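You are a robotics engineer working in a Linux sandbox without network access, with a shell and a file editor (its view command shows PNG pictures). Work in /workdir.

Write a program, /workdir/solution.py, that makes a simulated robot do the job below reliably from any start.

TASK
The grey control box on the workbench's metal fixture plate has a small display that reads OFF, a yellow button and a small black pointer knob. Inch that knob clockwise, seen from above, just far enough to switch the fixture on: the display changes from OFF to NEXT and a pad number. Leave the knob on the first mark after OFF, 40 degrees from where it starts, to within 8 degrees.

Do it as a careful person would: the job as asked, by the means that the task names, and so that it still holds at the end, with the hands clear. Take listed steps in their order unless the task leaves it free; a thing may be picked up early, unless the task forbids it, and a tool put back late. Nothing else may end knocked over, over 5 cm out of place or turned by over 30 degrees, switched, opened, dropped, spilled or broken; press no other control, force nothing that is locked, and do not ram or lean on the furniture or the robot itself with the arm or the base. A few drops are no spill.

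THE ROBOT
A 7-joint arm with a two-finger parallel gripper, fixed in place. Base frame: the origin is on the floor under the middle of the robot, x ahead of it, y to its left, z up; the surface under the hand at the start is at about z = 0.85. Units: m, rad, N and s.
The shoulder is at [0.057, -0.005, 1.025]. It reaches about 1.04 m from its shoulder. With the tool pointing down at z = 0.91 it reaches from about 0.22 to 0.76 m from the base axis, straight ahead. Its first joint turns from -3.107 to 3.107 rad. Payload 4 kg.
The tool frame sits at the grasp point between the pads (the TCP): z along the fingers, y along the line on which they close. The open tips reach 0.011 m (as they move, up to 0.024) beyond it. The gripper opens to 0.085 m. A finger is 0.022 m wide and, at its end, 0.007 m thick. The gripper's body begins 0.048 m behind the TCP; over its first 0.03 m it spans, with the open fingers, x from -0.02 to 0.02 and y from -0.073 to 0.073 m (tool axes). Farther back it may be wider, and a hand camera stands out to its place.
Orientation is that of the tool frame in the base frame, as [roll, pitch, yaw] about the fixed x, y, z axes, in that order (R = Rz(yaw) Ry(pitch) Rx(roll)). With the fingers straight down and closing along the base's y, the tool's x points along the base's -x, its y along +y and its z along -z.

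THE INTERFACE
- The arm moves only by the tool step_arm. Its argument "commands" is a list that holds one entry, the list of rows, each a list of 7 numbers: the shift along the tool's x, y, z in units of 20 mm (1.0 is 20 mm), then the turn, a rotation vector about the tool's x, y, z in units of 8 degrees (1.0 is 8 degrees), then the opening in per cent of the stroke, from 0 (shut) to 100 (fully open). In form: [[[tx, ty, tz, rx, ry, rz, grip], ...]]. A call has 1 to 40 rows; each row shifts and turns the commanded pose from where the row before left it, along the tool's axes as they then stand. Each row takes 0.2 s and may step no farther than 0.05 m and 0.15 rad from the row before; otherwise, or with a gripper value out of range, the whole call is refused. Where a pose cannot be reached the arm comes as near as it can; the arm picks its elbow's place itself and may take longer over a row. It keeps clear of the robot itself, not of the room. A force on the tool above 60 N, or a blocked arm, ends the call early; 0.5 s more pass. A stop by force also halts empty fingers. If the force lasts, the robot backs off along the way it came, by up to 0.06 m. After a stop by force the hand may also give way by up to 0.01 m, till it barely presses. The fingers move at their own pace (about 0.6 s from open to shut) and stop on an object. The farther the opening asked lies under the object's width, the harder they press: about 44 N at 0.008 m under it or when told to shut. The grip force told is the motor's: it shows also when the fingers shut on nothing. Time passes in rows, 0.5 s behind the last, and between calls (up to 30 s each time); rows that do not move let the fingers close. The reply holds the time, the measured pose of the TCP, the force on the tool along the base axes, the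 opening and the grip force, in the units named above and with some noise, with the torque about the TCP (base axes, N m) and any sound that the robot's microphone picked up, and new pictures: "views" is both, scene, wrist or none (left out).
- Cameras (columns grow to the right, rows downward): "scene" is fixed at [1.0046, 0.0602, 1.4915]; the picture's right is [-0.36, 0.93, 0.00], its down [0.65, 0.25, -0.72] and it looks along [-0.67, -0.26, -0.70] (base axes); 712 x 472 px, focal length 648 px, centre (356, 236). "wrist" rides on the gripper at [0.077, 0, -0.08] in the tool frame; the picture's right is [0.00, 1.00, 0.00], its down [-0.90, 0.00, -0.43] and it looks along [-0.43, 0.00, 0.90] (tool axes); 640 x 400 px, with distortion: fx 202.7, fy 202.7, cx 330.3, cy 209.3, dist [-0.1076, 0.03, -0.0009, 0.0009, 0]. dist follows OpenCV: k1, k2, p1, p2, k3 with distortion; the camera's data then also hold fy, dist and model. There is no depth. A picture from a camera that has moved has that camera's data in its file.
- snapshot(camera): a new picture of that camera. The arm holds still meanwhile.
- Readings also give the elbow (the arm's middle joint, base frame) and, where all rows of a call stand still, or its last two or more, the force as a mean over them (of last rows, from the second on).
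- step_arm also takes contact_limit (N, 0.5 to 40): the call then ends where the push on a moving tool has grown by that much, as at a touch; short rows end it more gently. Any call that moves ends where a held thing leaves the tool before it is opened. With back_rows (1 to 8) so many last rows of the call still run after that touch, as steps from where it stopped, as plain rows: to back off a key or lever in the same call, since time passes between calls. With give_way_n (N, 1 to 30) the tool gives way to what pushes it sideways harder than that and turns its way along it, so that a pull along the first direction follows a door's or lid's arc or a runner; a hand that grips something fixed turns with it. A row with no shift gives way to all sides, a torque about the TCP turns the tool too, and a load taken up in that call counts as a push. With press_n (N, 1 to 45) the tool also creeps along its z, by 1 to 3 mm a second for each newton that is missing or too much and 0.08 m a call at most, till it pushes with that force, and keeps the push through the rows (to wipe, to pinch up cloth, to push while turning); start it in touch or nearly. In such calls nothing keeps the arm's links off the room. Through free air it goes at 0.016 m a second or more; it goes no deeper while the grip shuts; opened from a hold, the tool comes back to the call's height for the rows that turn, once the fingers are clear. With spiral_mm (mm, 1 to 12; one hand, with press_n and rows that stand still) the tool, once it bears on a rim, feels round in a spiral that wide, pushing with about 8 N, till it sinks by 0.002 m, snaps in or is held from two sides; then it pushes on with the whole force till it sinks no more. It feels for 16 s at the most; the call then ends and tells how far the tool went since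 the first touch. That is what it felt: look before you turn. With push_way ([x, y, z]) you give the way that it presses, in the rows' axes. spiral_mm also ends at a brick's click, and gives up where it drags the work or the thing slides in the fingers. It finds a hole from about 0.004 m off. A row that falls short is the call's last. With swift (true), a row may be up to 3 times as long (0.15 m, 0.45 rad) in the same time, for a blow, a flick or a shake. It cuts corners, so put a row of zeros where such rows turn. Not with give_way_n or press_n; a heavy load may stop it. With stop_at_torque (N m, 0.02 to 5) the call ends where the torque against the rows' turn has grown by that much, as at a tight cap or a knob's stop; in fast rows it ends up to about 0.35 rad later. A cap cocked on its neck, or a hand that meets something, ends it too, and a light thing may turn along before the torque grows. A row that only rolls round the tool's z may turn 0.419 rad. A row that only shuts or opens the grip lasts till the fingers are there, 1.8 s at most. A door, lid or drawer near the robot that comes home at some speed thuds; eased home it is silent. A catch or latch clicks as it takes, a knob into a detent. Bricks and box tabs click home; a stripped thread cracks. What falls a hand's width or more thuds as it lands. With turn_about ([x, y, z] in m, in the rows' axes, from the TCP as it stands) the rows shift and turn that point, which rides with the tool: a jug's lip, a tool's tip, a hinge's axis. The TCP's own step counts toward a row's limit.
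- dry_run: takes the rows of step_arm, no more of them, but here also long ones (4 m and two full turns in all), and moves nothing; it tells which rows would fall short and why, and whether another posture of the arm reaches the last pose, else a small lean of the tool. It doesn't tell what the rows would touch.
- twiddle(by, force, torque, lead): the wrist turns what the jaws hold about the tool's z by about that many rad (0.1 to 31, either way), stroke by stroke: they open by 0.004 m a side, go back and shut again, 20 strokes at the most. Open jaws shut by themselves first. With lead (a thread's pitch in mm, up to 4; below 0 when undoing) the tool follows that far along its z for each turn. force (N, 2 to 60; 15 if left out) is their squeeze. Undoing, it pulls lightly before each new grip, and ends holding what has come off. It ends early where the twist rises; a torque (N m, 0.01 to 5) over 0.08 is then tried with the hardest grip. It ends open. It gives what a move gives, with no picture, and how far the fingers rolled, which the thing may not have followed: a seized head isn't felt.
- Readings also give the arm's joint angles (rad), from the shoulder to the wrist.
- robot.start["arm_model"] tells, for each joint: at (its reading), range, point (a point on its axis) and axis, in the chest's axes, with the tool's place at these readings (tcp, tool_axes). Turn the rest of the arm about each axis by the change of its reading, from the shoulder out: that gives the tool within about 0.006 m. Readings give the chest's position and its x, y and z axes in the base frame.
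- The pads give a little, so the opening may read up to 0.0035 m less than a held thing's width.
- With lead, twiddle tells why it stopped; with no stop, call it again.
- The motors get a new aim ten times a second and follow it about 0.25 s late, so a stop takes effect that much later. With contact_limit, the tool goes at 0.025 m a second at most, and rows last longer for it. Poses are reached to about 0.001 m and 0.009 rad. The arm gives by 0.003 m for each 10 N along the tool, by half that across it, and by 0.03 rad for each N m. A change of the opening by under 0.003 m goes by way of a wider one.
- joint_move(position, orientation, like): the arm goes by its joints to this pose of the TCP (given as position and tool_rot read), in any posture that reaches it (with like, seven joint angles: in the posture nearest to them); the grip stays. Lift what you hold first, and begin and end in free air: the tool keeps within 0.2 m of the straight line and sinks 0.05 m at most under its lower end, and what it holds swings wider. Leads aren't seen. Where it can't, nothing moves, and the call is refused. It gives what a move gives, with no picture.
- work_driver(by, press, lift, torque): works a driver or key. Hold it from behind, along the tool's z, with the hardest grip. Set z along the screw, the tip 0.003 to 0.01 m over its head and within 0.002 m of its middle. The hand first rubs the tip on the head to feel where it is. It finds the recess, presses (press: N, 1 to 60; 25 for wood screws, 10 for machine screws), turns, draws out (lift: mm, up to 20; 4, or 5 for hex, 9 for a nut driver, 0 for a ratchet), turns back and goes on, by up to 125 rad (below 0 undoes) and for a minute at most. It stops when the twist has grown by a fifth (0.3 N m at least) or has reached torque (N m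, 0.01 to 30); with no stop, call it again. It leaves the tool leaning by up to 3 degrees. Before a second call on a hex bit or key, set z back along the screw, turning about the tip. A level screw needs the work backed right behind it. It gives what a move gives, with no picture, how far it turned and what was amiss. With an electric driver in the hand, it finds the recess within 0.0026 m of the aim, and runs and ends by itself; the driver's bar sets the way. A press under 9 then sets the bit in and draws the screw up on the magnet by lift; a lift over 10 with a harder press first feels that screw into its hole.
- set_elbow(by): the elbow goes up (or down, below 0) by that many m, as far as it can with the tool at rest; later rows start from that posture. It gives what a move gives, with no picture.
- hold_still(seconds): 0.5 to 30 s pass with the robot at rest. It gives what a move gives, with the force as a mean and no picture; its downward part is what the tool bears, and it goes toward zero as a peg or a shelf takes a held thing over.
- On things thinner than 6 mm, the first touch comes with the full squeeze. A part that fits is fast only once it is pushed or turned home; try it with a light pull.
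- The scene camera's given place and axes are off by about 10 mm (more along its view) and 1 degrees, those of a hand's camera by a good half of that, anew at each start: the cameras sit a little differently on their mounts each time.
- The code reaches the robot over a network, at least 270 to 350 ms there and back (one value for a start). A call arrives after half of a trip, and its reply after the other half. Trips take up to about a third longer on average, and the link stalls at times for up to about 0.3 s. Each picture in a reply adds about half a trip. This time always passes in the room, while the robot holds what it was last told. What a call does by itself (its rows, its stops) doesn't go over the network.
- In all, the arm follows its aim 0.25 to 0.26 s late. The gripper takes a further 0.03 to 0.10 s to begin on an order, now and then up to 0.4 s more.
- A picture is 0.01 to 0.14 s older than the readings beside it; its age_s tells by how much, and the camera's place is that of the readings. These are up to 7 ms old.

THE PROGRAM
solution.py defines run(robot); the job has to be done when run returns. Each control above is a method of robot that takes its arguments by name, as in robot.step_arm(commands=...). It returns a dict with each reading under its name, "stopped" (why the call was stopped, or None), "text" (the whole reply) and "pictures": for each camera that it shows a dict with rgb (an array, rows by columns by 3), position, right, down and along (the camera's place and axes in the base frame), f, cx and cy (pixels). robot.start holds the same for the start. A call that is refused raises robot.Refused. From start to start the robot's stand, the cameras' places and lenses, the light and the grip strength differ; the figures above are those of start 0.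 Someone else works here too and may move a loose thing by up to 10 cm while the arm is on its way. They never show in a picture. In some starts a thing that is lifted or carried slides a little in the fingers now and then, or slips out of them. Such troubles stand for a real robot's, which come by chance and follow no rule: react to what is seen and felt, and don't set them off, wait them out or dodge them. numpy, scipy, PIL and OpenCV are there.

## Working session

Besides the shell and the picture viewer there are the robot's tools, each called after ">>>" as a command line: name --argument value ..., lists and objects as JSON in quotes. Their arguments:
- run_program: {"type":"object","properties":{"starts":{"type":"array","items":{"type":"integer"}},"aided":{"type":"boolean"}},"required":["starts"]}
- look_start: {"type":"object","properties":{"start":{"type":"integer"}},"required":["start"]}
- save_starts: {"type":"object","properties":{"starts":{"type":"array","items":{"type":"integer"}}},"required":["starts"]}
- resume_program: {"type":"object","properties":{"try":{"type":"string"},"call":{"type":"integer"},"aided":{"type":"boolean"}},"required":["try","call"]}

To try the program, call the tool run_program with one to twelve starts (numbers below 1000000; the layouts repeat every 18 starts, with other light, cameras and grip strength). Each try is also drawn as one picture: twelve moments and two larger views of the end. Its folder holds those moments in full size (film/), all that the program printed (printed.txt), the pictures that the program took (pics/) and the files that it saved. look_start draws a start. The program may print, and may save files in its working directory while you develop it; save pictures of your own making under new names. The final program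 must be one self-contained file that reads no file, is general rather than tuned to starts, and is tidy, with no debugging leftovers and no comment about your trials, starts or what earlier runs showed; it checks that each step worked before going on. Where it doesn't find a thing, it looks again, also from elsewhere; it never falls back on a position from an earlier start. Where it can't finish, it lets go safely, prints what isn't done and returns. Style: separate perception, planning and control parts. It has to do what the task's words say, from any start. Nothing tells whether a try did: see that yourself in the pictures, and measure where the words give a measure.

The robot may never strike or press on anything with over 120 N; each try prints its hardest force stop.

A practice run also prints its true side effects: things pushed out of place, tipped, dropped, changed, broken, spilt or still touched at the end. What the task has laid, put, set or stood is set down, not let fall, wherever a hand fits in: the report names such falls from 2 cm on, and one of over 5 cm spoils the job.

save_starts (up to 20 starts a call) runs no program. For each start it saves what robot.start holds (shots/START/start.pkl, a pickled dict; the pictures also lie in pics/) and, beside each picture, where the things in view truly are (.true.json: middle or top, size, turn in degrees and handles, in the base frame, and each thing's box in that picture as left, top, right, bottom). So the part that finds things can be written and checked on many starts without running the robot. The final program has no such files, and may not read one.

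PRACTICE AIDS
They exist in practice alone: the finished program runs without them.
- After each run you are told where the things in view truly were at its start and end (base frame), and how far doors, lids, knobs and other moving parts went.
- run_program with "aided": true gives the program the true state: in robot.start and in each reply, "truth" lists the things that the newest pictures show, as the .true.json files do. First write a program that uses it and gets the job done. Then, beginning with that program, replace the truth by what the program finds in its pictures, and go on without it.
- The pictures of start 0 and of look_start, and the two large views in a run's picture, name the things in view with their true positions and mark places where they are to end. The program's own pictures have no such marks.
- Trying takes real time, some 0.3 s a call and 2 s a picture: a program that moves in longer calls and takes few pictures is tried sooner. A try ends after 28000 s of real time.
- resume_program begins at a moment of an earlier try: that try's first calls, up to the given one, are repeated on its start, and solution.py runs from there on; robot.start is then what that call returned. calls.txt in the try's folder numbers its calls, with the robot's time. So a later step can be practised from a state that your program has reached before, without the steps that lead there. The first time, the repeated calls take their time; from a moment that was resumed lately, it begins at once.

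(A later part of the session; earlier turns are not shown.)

```bash
cd /workdir; cp dev/main.py solution.py; wc -l solution.py; cat solution.py
```

```text
661 solution.py
"""Switch the fixture on: turn the control box's pointer knob one mark clockwise.

The box is found by its yellow button, black knob and green display. Several
hand-camera views then give the camera's true mount and the knob's pose. The
fingers take the knob by its bar and inch it round, and a last look checks the
pointer and the display.
"""
from dataclasses import dataclass, replace
from itertools import product
from typing import Optional

import cv2
import numpy as np
from scipy import ndimage
from scipy.optimize import least_squares
from scipy.spatial.transform import Rotation
from scipy.special import ndtr

DEG = np.pi / 180
UP = np.array([0.0, 0.0, 1.0])

# The job.
TURN = 40 * DEG
TURN_TOLERANCE = 4 * DEG
ATTEMPTS = 3

# The things, in metres. Heights of the knob's parts are above the box's face.
BENCH_Z = 0.85
PANEL_ABOVE_BENCH = 0.065
CAP_TOP = 0.008
SKIRT_RADIUS, SKIRT_TOP = 0.0138, 0.005
BAR_HALF_LENGTH, BAR_HALF_WIDTH, BAR_TOP, BAR_CHAMFER = 0.0168, 0.0042, 0.0188, 0.002
STRIPE_FROM, STRIPE_TO, STRIPE_HALF_WIDTH = 0.003, 0.0153, 0.0012


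class Trouble(Exception):
    """A step did not work and the job cannot go on."""


def heading(angle):
    return np.array([np.cos(angle), np.sin(angle), 0.0])


def apart(a, b):
    return float(np.linalg.norm(a - b))


def wrap(angle, period=2 * np.pi):
    return (angle + period / 2) % period - period / 2


# ---------------------------------------------------------------- perception

CELL = 0.0005  # metres per pixel of a plan view
YELLOW = 0.42


@dataclass(frozen=True)
class Camera:
    """One picture with the pose and the lens that took it."""

    rgb: np.ndarray
    origin: np.ndarray
    axes: np.ndarray
    matrix: np.ndarray
    dist: np.ndarray

    @classmethod
    def of(cls, picture):
        axes = np.column_stack([picture[key] for key in ("right", "down", "along")])
        matrix = np.array([[picture["f"], 0, picture["cx"]],
                           [0, picture.get("fy", picture["f"]), picture["cy"]],
                           [0, 0, 1]], float)
        return cls(np.asarray(picture["rgb"]), np.array(picture["position"], float),
                   Rotation.from_matrix(axes).as_matrix(), matrix,
                   np.array(picture.get("dist", np.zeros(5)), float))

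    def remounted(self, mount):
        """The camera shifted by mount[:3] and turned by mount[3:], in its own axes."""
        return replace(self, origin=self.origin + self.axes @ mount[:3],
                       axes=self.axes @ cv2.Rodrigues(mount[3:])[0])

    def pixels(self, points):
        local = (points - self.origin) @ self.axes
        x, y = np.moveaxis(local[..., :2] / np.maximum(local[..., 2:], 1e-3), -1, 0)
        k1, k2, p1, p2, k3 = self.dist
        r2 = x * x + y * y
        gain = 1 + r2 * (k1 + r2 * (k2 + r2 * k3))
        u = x * gain + 2 * p1 * x * y + p2 * (r2 + 2 * x * x)
        v = y * gain + p1 * (r2 + 2 * y * y) + 2 * p2 * x * y
        return np.stack([u, v], -1) * np.diag(self.matrix)[:2] + self.matrix[:2, 2]

    def on_level(self, pixel, z):
        """Where a pixel's ray meets the height z, or None if it hardly points down."""
        ideal = cv2.undistortPoints(np.array([[pixel]], float), self.matrix, self.dist)[0, 0]
        ray = self.axes @ np.append(ideal, 1.0)
        if ray[2] > -0.2:
            return None
        return self.origin + ray * (z - self.origin[2]) / ray[2]

    def plan_view(self, centre, half_length, half_width, angle=0.0):
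        """A level patch as seen from straight above, and the place of each of its pixels."""
        along = np.arange(-half_length, half_length, CELL)[None, :, None]
        across = np.arange(half_width, -half_width, -CELL)[:, None, None]
        points = centre + along * heading(angle) + across * heading(angle + np.pi / 2)
        rgb = cv2.remap(self.rgb, self.pixels(points).astype(np.float32), None, cv2.INTER_CUBIC)
        return cv2.GaussianBlur(rgb.astype(np.float32), (0, 0), 1.0), points


class Blob:
    """The convex hull of a region in a plan view, measured in metres."""

    def __init__(self, contour, points):
        hull = cv2.convexHull(contour)
        self.mask = cv2.drawContours(np.zeros(points.shape[:2], np.uint8), [hull], -1, 1, -1)
        self.centre = points[self.mask > 0].mean(0)
        corners = cv2.boxPoints(cv2.minAreaRect(hull))
        short, long = sorted(np.diff(corners[:3], axis=0) * CELL, key=np.linalg.norm)
        self.short, self.long = np.linalg.norm(short), np.linalg.norm(long)
        self.angle = np.arctan2(-long[1], long[0])
        self.fill = cv2.contourArea(hull) * CELL ** 2 / (self.short * self.long)


@dataclass(frozen=True)
class Sighting:
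    """The control box in one picture: the button's cap, the knob and the display's glass."""

    camera: Camera
    cap: Blob
    knob: Blob
    glass: Optional[Blob]
    score: float


@dataclass(frozen=True)
class Knob:
    foot: np.ndarray  # where its axis meets the box's face
    angle: float      # the pointer's heading, anticlockwise seen from above


def yellowness(rgb):
    rgb = rgb.astype(np.float32)
    return (rgb[..., :2].min(-1) - rgb[..., 2]) / (rgb.max(-1) + 20)


def disc(diameter):
    size = int(diameter / CELL) | 1
    return cv2.getStructuringElement(cv2.MORPH_ELLIPSE, (size, size))


def blobs(mask, points, least_area):
    contours, _ = cv2.findContours(mask.astype(np.uint8), cv2.RETR_LIST, cv2.CHAIN_APPROX_NONE)
    # Outer contours have a negative signed area, those of holes a positive one.
    return [Blob(c, points) for c in contours if -cv2.contourArea(c, True) * CELL ** 2 > least_area]


def find_cap(rgb, points, spot):
    for blob in blobs(yellowness(rgb) > YELLOW, points, 1e-4):
        if apart(blob.centre, spot) < 0.008 and 0.6 * blob.long < blob.short and blob.long < 0.034:
            return blob
    return None


def find_dark_knob(rgb, points, cap):
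    """The best black lump on a grey face beside the cap, as (score, blob, face colour)."""
    grey = rgb.mean(-1)
    ground = cv2.morphologyEx(grey, cv2.MORPH_CLOSE, np.ones(disc(0.04).shape, np.uint8))
    dark = cv2.morphologyEx((grey < 0.55 * ground).astype(np.uint8), cv2.MORPH_OPEN, disc(0.005))
    found = []
    for blob in blobs(dark, points, 2.5e-4):
        if not (0.035 < apart(blob.centre, cap.centre) < 0.075 and blob.short > 0.018 and blob.long < 0.06):
            continue
        rim = cv2.dilate(blob.mask, disc(0.014)) > cv2.dilate(blob.mask, disc(0.006))
        face = np.median(rgb[rim], axis=0) + 1
        black = np.median(rgb[blob.mask > 0], axis=0) / face
        score = 1 - black.mean() - np.ptp(black) - np.ptp(face) / face.max()
        if score > 0.3:
            found.append((score, blob, face))
    return max(found, key=lambda entry: entry[0], default=None)


def find_glass(rgb, points, knob, face):
    red, green, blue = np.moveaxis(rgb / face, -1, 0)
    pale_green = (green - (red + blue) / 2 > 0.05) & (green > red) & (blue > 0.65 * green)
    mask = cv2.morphologyEx(pale_green.astype(np.uint8), cv2.MORPH_OPEN, disc(0.001))
    for blob in blobs(cv2.morphologyEx(mask, cv2.MORPH_CLOSE, disc(0.007)), points, 1.2e-3):
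        if (0.06 < blob.long < 0.11 and 2 < blob.long / blob.short < 3.5 and blob.fill > 0.9
                and apart(blob.centre, knob.centre) < 0.11):
            return blob
    return None


def examine(camera, spot):
    """The control box, if the yellow thing at this spot is its button."""
    rgb, points = camera.plan_view(spot, 0.15, 0.15)
    cap = find_cap(rgb, points, spot)
    lump = cap and find_dark_knob(rgb, points, cap)
    if not lump:
        return None
    score, knob, face = lump
    glass = find_glass(rgb, points, knob, face)
    return Sighting(camera, cap, knob, glass, score + (glass is not None))


def find_box(camera, z):
    """The best sighting of the control box, whose controls lie at about the height z."""
    labels, _ = ndimage.label(yellowness(camera.rgb) > YELLOW)
    found = []
    for label, box in enumerate(ndimage.find_objects(labels), 1):
        rows, cols = np.nonzero(labels[box] == label)
        if len(rows) >= 20:
            spot = camera.on_level((box[1].start + cols.mean(), box[0].start + rows.mean()), z)
            if spot is not None:
                found.append(examine(camera, spot))
    return max(filter(None, found), key=lambda sighting: sighting.score, default=None)


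def calibrate(sightings):
    """The hand camera's mount error that makes all sightings agree.

    Returns it with the places of the cap and the glass and the misfit in pixels.
    """
    seen = [(s.camera, mark, s.camera.pixels(blob.centre))
            for s in sightings for mark, blob in enumerate((s.cap, s.glass)) if blob]

    def misses(p):
        marks = p[6:].reshape(2, 3)
        return np.concatenate([camera.remounted(p[:6]).pixels(marks[mark]) - pixel
                               for camera, mark, pixel in seen])

    def residuals(p):
        return np.concatenate([misses(p) / 0.25, p[:3] / 0.008, p[3:6] / 0.01])

    first = next(s for s in sightings if s.glass)
    guess = np.concatenate([np.zeros(6), first.cap.centre, first.glass.centre])
    p = least_squares(residuals, guess, x_scale=0.01, loss="soft_l1", f_scale=2).x
    return p[:6], p[6:9], p[9:], float(np.sqrt(np.mean(misses(p) ** 2)))


def knob_solids():
    """The corners of the skirt, the bar and the white stripe; x runs along the pointer."""
    skirt = [SKIRT_RADIUS * heading(a) + z * UP
             for a in np.linspace(0, 2 * np.pi, 32, endpoint=False) for z in (0, SKIRT_TOP)]
    half = np.array([BAR_HALF_LENGTH, BAR_HALF_WIDTH, (BAR_TOP - SKIRT_TOP) / 2])
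    bar = [signs * (half - BAR_CHAMFER * (1 - axis)) + (BAR_TOP + SKIRT_TOP) / 2 * UP
           for signs in np.array(list(product((-1, 1), repeat=3))) for axis in np.eye(3)]
    stripe = list(product((STRIPE_FROM, STRIPE_TO), (-STRIPE_HALF_WIDTH, STRIPE_HALF_WIDTH), (BAR_TOP,)))
    return np.array(skirt), np.array(bar), np.array(stripe)


KNOB_SOLIDS = knob_solids()


def edge_distances(corners, pixels):
    """How far each pixel lies outside each edge of the corners' convex hull."""
    hull = corners[cv2.convexHull(corners.astype(np.float32), returnPoints=False)[:, 0]]
    edges = np.roll(hull, -1, axis=0) - hull
    normals = edges[:, ::-1] * (1, -1) / np.maximum(np.linalg.norm(edges, axis=1), 1e-9)[:, None]
    return pixels @ normals.T - (hull * normals).sum(1)


class KnobPatch:
    """The pixels around the knob in one picture, to be compared with a drawing of it."""

    def __init__(self, camera, knob, margin):
        self.camera = camera
        scale = camera.matrix[0, 0] / apart(camera.origin, knob.foot)
        reach = int(0.03 * scale)
        middle = np.round(camera.pixels(knob.foot + BAR_TOP / 2 * UP))
        pixels = np.mgrid[-reach:reach + 1, -reach:reach + 1].reshape(2, -1).T + middle
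        inside = ((pixels >= 0) & (pixels < camera.rgb.shape[1::-1])).all(1)
        self.pixels = pixels[inside & (self.outline(knob, pixels)[0] < margin * scale)]
        if len(self.pixels) < 50:
            raise Trouble("the knob is out of the hand camera's view")
        cols, rows = self.pixels.astype(int).T
        grey = camera.rgb[rows, cols].mean(-1)
        self.grey = grey / np.percentile(grey, 90)

    def outline(self, knob, pixels):
        """Each pixel's distance from the knob's silhouette and from the stripe's edges."""
        axes = np.array([heading(knob.angle), heading(knob.angle + np.pi / 2), UP])
        skirt, bar, stripe = (edge_distances(self.camera.pixels(knob.foot + solid @ axes), pixels)
                              for solid in KNOB_SOLIDS)
        return np.minimum(skirt.max(1), bar.max(1)), stripe

    def misfit(self, knob, blur):
        """What is left of the picture after the best shading of face, knob and stripe."""
        distance, stripe = self.outline(knob, self.pixels)
        body = ndtr(-distance / blur)[:, None]
        ramp = np.column_stack([np.ones(len(body)), (self.pixels - self.pixels.mean(0)) / 20])
        shadow = np.exp(-np.maximum(distance, 0) / 5)[:, None]
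        layers = np.column_stack([body * ramp, (1 - body) * ramp, (1 - body) * shadow,
                                  ndtr(-stripe / blur).prod(1)])
        return layers @ np.linalg.lstsq(layers, self.grey, rcond=None)[0] - self.grey


def fit_knob(cameras, foot, foot_known=False):
    """The knob's pose from calibrated pictures, and the misfit as a share of the face's brightness."""
    def misfits(patches, knob, blur):
        return np.concatenate([patch.misfit(knob, blur) for patch in patches])

    def residuals(p, patches):
        pinned = (p[:3] - foot) / (1e-4 if foot_known else 0.05)
        return np.append(misfits(patches, Knob(p[:3], p[3]), p[4]), pinned)

    patches = [KnobPatch(camera, Knob(foot, 0.0), 0.01) for camera in cameras]
    angle = min(np.arange(0, 360, 12) * DEG,
                key=lambda a: np.sum(misfits(patches, Knob(foot, a), 1.2) ** 2))
    p = np.append(foot, [angle, 1.0])
    bounds = ([-np.inf] * 4 + [0.3], [np.inf] * 4 + [3.0])
    for margin in (0.007, 0.004):
        patches = [KnobPatch(camera, Knob(p[:3], p[3]), margin) for camera in cameras]
        fit = least_squares(residuals, p, args=(patches,), bounds=bounds, loss="soft_l1", f_scale=0.05,
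                            x_scale=[1e-3, 1e-3, 1e-3, 0.05, 0.3], max_nfev=15)
        p = fit.x
    return Knob(p[:3], p[3]), float(np.sqrt(np.mean(fit.fun[:-3] ** 2)))


def locate_knob(sightings):
    """The hand camera's mount error, the knob and the glass's height; None if the views disagree."""
    if len(sightings) < 4 or sum(s.glass is not None for s in sightings) < 3:
        return None
    mount, cap, glass, scatter = calibrate(sightings)
    cameras = [s.camera.remounted(mount) for s in sightings]
    lumps = [camera.on_level(s.camera.pixels(s.knob.centre), cap[2]) for camera, s in zip(cameras, sightings)]
    knob, misfit = fit_knob(cameras, np.median(lumps, axis=0) - CAP_TOP * UP)
    if scatter > 0.8 or misfit > 0.13 or abs(cap[2] - CAP_TOP - knob.foot[2]) > 0.004:
        return None
    return mount, knob, glass[2]


def text_signature(ink):
    """The inked part of a picture, scaled to a standard size and contrast."""
    rows, cols = np.nonzero(ink > 0.45 * np.percentile(ink, 99))
    if len(rows) < 20:
        return None
    text = cv2.resize(ink[rows.min():rows.max() + 1, cols.min():cols.max() + 1], (120, 24),
                      interpolation=cv2.INTER_AREA)
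    text = cv2.GaussianBlur(text, (0, 0), 1.5)
    text -= text.mean()
    return text / (np.linalg.norm(text) + 1e-9)


def lettering(text):
    canvas = np.zeros((100, 420), np.uint8)
    cv2.putText(canvas, text, (15, 75), cv2.FONT_HERSHEY_SIMPLEX, 2.2, 255, 9)
    return text_signature(canvas.astype(np.float32))


def read_display(sighting):
    """"OFF", "NEXT" (with a pad number) or None where the display cannot be read."""
    if sighting is None or sighting.glass is None:
        return None
    glass = sighting.glass
    rgb, _ = sighting.camera.plan_view(glass.centre, 0.465 * glass.long, 0.40 * glass.short, glass.angle)
    green = rgb[..., 1]
    seen = text_signature(np.maximum(np.percentile(green, 80) - green, 0))
    if seen is None:
        return None
    texts = ["OFF"] + [f"NEXT P{pad}" for pad in range(1, 10)]
    match, text = max((float(np.sum(lettering(text) * turned)), text)
                      for text in texts for turned in (seen, seen[::-1, ::-1]))
    return text.split()[0] if match > 0.35 else None


# ------------------------------------------------------------------ planning

FINGER_REACH = 0.024    # how far nearly shut fingertips reach beyond the TCP
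TIP_CLEARANCE = 0.003   # between the fingertips and the knob's skirt
HOVER = 0.05            # of the TCP above its gripping height
GRIP_LEAD = 1.5 * DEG   # grip a little ahead, so that shutting never pushes into the OFF stop
REST_ROLL, LEAST_ROLL = -145 * DEG, -170 * DEG

# A view is (distance of the TCP from its target, roll, lean towards the robot). Different
# rolls and leans are what makes the camera's mount error visible.
SURVEY = [(0.09, -145 * DEG, 25 * DEG), (0.085, -150 * DEG, 0.0), (0.08, -60 * DEG, 0.0),
          (0.08, -100 * DEG, 25 * DEG)]
SURVEY_AGAIN = [(0.10, -70 * DEG, 18 * DEG), (0.08, -85 * DEG, 0.0), (0.10, -125 * DEG, 12 * DEG),
                (0.085, -135 * DEG, 0.0)]
CHECK_VIEWS = [(0.085, -150 * DEG, 0.0), (0.08, -90 * DEG, 0.0), (0.09, -125 * DEG, 15 * DEG)]
SEARCH_BEARINGS = np.array([0, -35, 35, -70, 70]) * DEG


@dataclass(frozen=True)
class Pose:
    position: np.ndarray
    axes: np.ndarray

    def shifted(self, by):
        return Pose(self.position + by, self.axes)

    def rolled(self, angle):
        """Turned about the fingers: clockwise from above, while they point down."""
        return Pose(self.position, self.axes @ Rotation.from_rotvec(angle * UP).as_matrix())

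    def turn_to(self, other):
        return Rotation.from_matrix(self.axes.T @ other.axes).as_rotvec()


def bearing_of(point):
    return np.arctan2(point[1], point[0])


def hand_axes(bearing, roll, lean=0.0):
    """Fingers down, leaning back towards the robot; roll is about the last joint's angle."""
    x = heading(bearing + roll)
    upright = np.column_stack([x, np.cross(-UP, x), -UP])
    return Rotation.from_rotvec(lean * heading(bearing - np.pi / 2)).as_matrix() @ upright


def ready_pose(bearing):
    """High above the bench's near edge, where the arm can change its posture."""
    return Pose(0.43 * heading(bearing) + (BENCH_Z + 0.31) * UP, hand_axes(bearing, REST_ROLL, 15 * DEG))


def ready_joints(bearing):
    """Elbow up, with room for the wrist to roll through all views and the turn."""
    return [bearing, 0.1, 0.0, 1.5, 0.0, 1.3, REST_ROLL]


def overview_pose(spot):
    bearing = bearing_of(spot)
    return Pose(spot - 0.15 * heading(bearing) + 0.2 * UP, hand_axes(bearing, REST_ROLL, 15 * DEG))


def view_pose(target, view):
    distance, roll, lean = view
    axes = hand_axes(bearing_of(target), roll, lean)
    return Pose(target - distance * axes[:, 2], axes)


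def view_target(sighting):
    """A point level with the knob's top and a little towards the button, to get all controls in view."""
    return 0.75 * sighting.knob.centre + 0.25 * sighting.cap.centre + (BAR_TOP - CAP_TOP) * UP


def grip_pose(knob, turn):
    """The pads flat on the bar, whichever way round leaves the wrist room for the turn."""
    bearing = bearing_of(knob.foot)
    middle = LEAST_ROLL + max(turn, 0.0) + np.pi / 2
    roll = middle + wrap(knob.angle - np.sign(turn) * GRIP_LEAD - bearing - middle, np.pi)
    return Pose(knob.foot + (SKIRT_TOP + TIP_CLEARANCE + FINGER_REACH) * UP, hand_axes(bearing, roll))


# ------------------------------------------------------------------- control

OPEN, AJAR, PINCH = 100, 40, 5  # openings in per cent
ROW_SHIFT, ROW_TURN = 0.02, 8 * DEG
COMPLIANCE = 0.00015            # m per N, across the tool
INCH = 5 * DEG


class Arm:
    """Moves the tool in straight lines and keeps track of the pose it was told to take."""

    def __init__(self, robot):
        self.robot = robot
        self.reading = robot.start
        self.aim = self.pose
        self.opening = OPEN

    @property
    def pose(self):
        return Pose(np.array(self.reading["position"], float),
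                    Rotation.from_euler("xyz", self.reading["tool_rot"]).as_matrix())

    @property
    def force(self):
        return np.array(self.reading.get("mean force", self.reading["force"]), float)

    def is_at(self, goal, distance=0.004, angle=1.5 * DEG):
        return (apart(self.pose.position, goal.position) < distance
                and np.linalg.norm(self.pose.turn_to(goal)) < angle)

    def glide(self, goal, step=0.025, rest=2, **guards):
        """One straight move, then rest rows at a standstill. False if it was stopped."""
        shift, turn = goal.position - self.aim.position, self.aim.turn_to(goal)
        count = int(np.ceil(max(np.linalg.norm(shift) / step, np.linalg.norm(turn) / 0.1) - 1e-6))
        rows = []
        for i in range(count):
            axes = self.aim.axes @ Rotation.from_rotvec(turn * i / count).as_matrix()
            rows.append([*(axes.T @ shift / count / ROW_SHIFT), *(turn / count / ROW_TURN), self.opening])
        rows += [[0] * 6 + [self.opening]] * rest
        for first in range(0, len(rows), 40):
            commands = [np.array(rows[first:first + 40], float).tolist()]
            self.reading = self.robot.step_arm(commands=commands, **guards)
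            if self.reading["stopped"]:
                self.aim = self.pose
                return False
        self.aim = goal
        return True

    def approach(self, goal, **options):
        """Go through free air as near to a pose as the arm gets. True if it arrived."""
        if not self.glide(goal, **options):
            raise Trouble(f"the arm was stopped on its way ({self.reading['stopped']})")
        if self.is_at(goal):
            return True
        self.aim = self.pose
        return False

    def move(self, goal, **options):
        """A move through free air that has to arrive."""
        if not any(self.approach(goal, **options) for _ in range(2)):
            raise Trouble("the arm cannot reach a pose that it needs")

    def take_posture(self, goal, joints):
        self.reading = self.robot.joint_move(
            position=goal.position.tolist(),
            orientation=Rotation.from_matrix(goal.axes).as_euler("xyz").tolist(),
            like=[float(angle) for angle in joints])
        self.aim = goal
        if self.reading["stopped"] or not self.is_at(goal):
            self.aim = self.pose
            raise Trouble("the arm did not reach its working posture")

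    def set_opening(self, opening):
        self.opening = opening
        self.glide(self.aim, rest=6)

    def look(self, camera="wrist"):
        return Camera.of(self.robot.snapshot(camera=camera)["pictures"][camera])

    def relax(self):
        """Shift sideways until the held knob no longer pushes the hand."""
        for _ in range(4):
            push = self.force * (1, 1, 0)
            if np.linalg.norm(push) < 4:
                return
            self.glide(self.aim.shifted(np.clip(push * COMPLIANCE, -0.002, 0.002)), rest=3)
        if np.linalg.norm(self.force) > 20:
            raise Trouble("the knob pushes the hand aside")

    def let_go(self):
        """Open and rise straight up, if the hand is down at the knob."""
        if self.opening == OPEN:
            return
        self.set_opening(AJAR)
        self.move(self.aim.shifted(HOVER * UP), step=0.012)
        self.set_opening(OPEN)


def pinch_bar(arm, grip):
    """Come down around the knob's bar and shut on it. False if the bar is not in the fingers."""
    arm.move(grip.shifted(HOVER * UP))
    arm.set_opening(AJAR)
    if not arm.is_at(arm.aim, 0.0015, 0.7 * DEG):
        arm.aim = arm.pose
    if not (arm.glide(grip, step=0.005, contact_limit=6) and arm.is_at(grip)):
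        return False
    arm.set_opening(PINCH)
    if abs(arm.reading["width"] - 2 * BAR_HALF_WIDTH) > 0.003:
        return False
    arm.relax()
    return True


def inch_round(arm, turn):
    """Turn the held knob clockwise in small steps, never against a stop."""
    steps = int(np.ceil(abs(turn) / INCH))
    for _ in range(steps):
        if not arm.glide(arm.aim.rolled(turn / steps), rest=3, stop_at_torque=0.8):
            return
        arm.relax()


# ------------------------------------------------------------------- the job

def search(arm, pictures):
    """Find the control box and end looking at it from a safe height."""
    z = BENCH_Z + PANEL_ABOVE_BENCH

    def confirm(cameras):
        hints = filter(None, (find_box(camera, z) for camera in cameras))
        for hint in sorted(hints, key=lambda sighting: -sighting.score):
            bearing = bearing_of(hint.knob.centre)
            if not 0.4 < np.linalg.norm(hint.knob.centre[:2]) < 0.85:
                continue
            arm.take_posture(ready_pose(bearing), ready_joints(bearing))
            arm.approach(overview_pose(hint.knob.centre))
            sighting = find_box(arm.look(), z)
            if sighting and sighting.glass:
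                return sighting
            arm.move(ready_pose(bearing))
        return None

    sighting = confirm(Camera.of(picture) for picture in pictures.values())
    for bearing in SEARCH_BEARINGS:
        if sighting:
            break
        arm.take_posture(ready_pose(bearing), ready_joints(bearing))
        sighting = confirm([arm.look(), arm.look("scene")])
    if not sighting:
        raise Trouble("the control box was not found")
    return sighting


def survey(arm, overview):
    """Look at the knob from several sides until the views agree on its pose."""
    sightings = [overview]
    for views in (SURVEY, SURVEY_AGAIN):
        for view in views:
            arm.approach(view_pose(view_target(overview), view))
            sighting = find_box(arm.look(), overview.cap.centre[2])
            if sighting:
                sightings.append(sighting)
        result = locate_knob(sightings)
        if result:
            return result
    raise Trouble("the knob's pose could not be measured")


def inspect(arm, target, mount, foot, glass_z):
    """Measure the pointer and read the display, from further views if need be."""
    cameras, knob, text = [], None, None
    for view in CHECK_VIEWS:
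        arm.approach(view_pose(target, view))
        cameras.append(arm.look().remounted(mount))
        text = text or read_display(find_box(cameras[-1], glass_z))
        fitted, misfit = fit_knob(cameras, foot, foot_known=True)
        knob = fitted if misfit < 0.13 else knob
        if knob and text and len(cameras) >= 2:
            break
    if not knob:
        raise Trouble("the knob's angle could not be checked")
    return knob, text


def switch_on(arm, pictures):
    overview = search(arm, pictures)
    mount, knob, glass_z = survey(arm, overview)
    print(f"Knob at {np.round(knob.foot, 4)}, pointing at {knob.angle / DEG:.1f} degrees.")
    off_angle, turned, text = knob.angle, 0.0, None
    for _ in range(ATTEMPTS):
        turn = TURN - turned
        if pinch_bar(arm, grip_pose(knob, turn)):
            inch_round(arm, turn - np.sign(turn) * GRIP_LEAD)
        arm.let_go()
        knob, text = inspect(arm, view_target(overview), mount, knob.foot, glass_z)
        turned = wrap(off_angle - knob.angle, np.pi)
        print(f"Knob turned by {turned / DEG:.1f} degrees; the display reads {text or 'nothing legible'}.")
        if abs(turned - TURN) < TURN_TOLERANCE:
            break
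    arm.approach(overview_pose(overview.knob.centre))
    if abs(turned - TURN) >= TURN_TOLERANCE:
        raise Trouble("the knob is not on the first mark after OFF")
    if text != "NEXT":
        raise Trouble("the knob is on its mark, but the display was not seen to read NEXT")


def run(robot):
    arm = Arm(robot)
    try:
        switch_on(arm, robot.start["pictures"])
        print("Done: the fixture is on and the hand is clear.")
    except (Trouble, robot.Refused) as problem:
        print(f"Not done: {problem}.")
        try:
            arm.let_go()
        except (Trouble, robot.Refused) as further:
            print(f"The hand may not be clear: {further}.")
```

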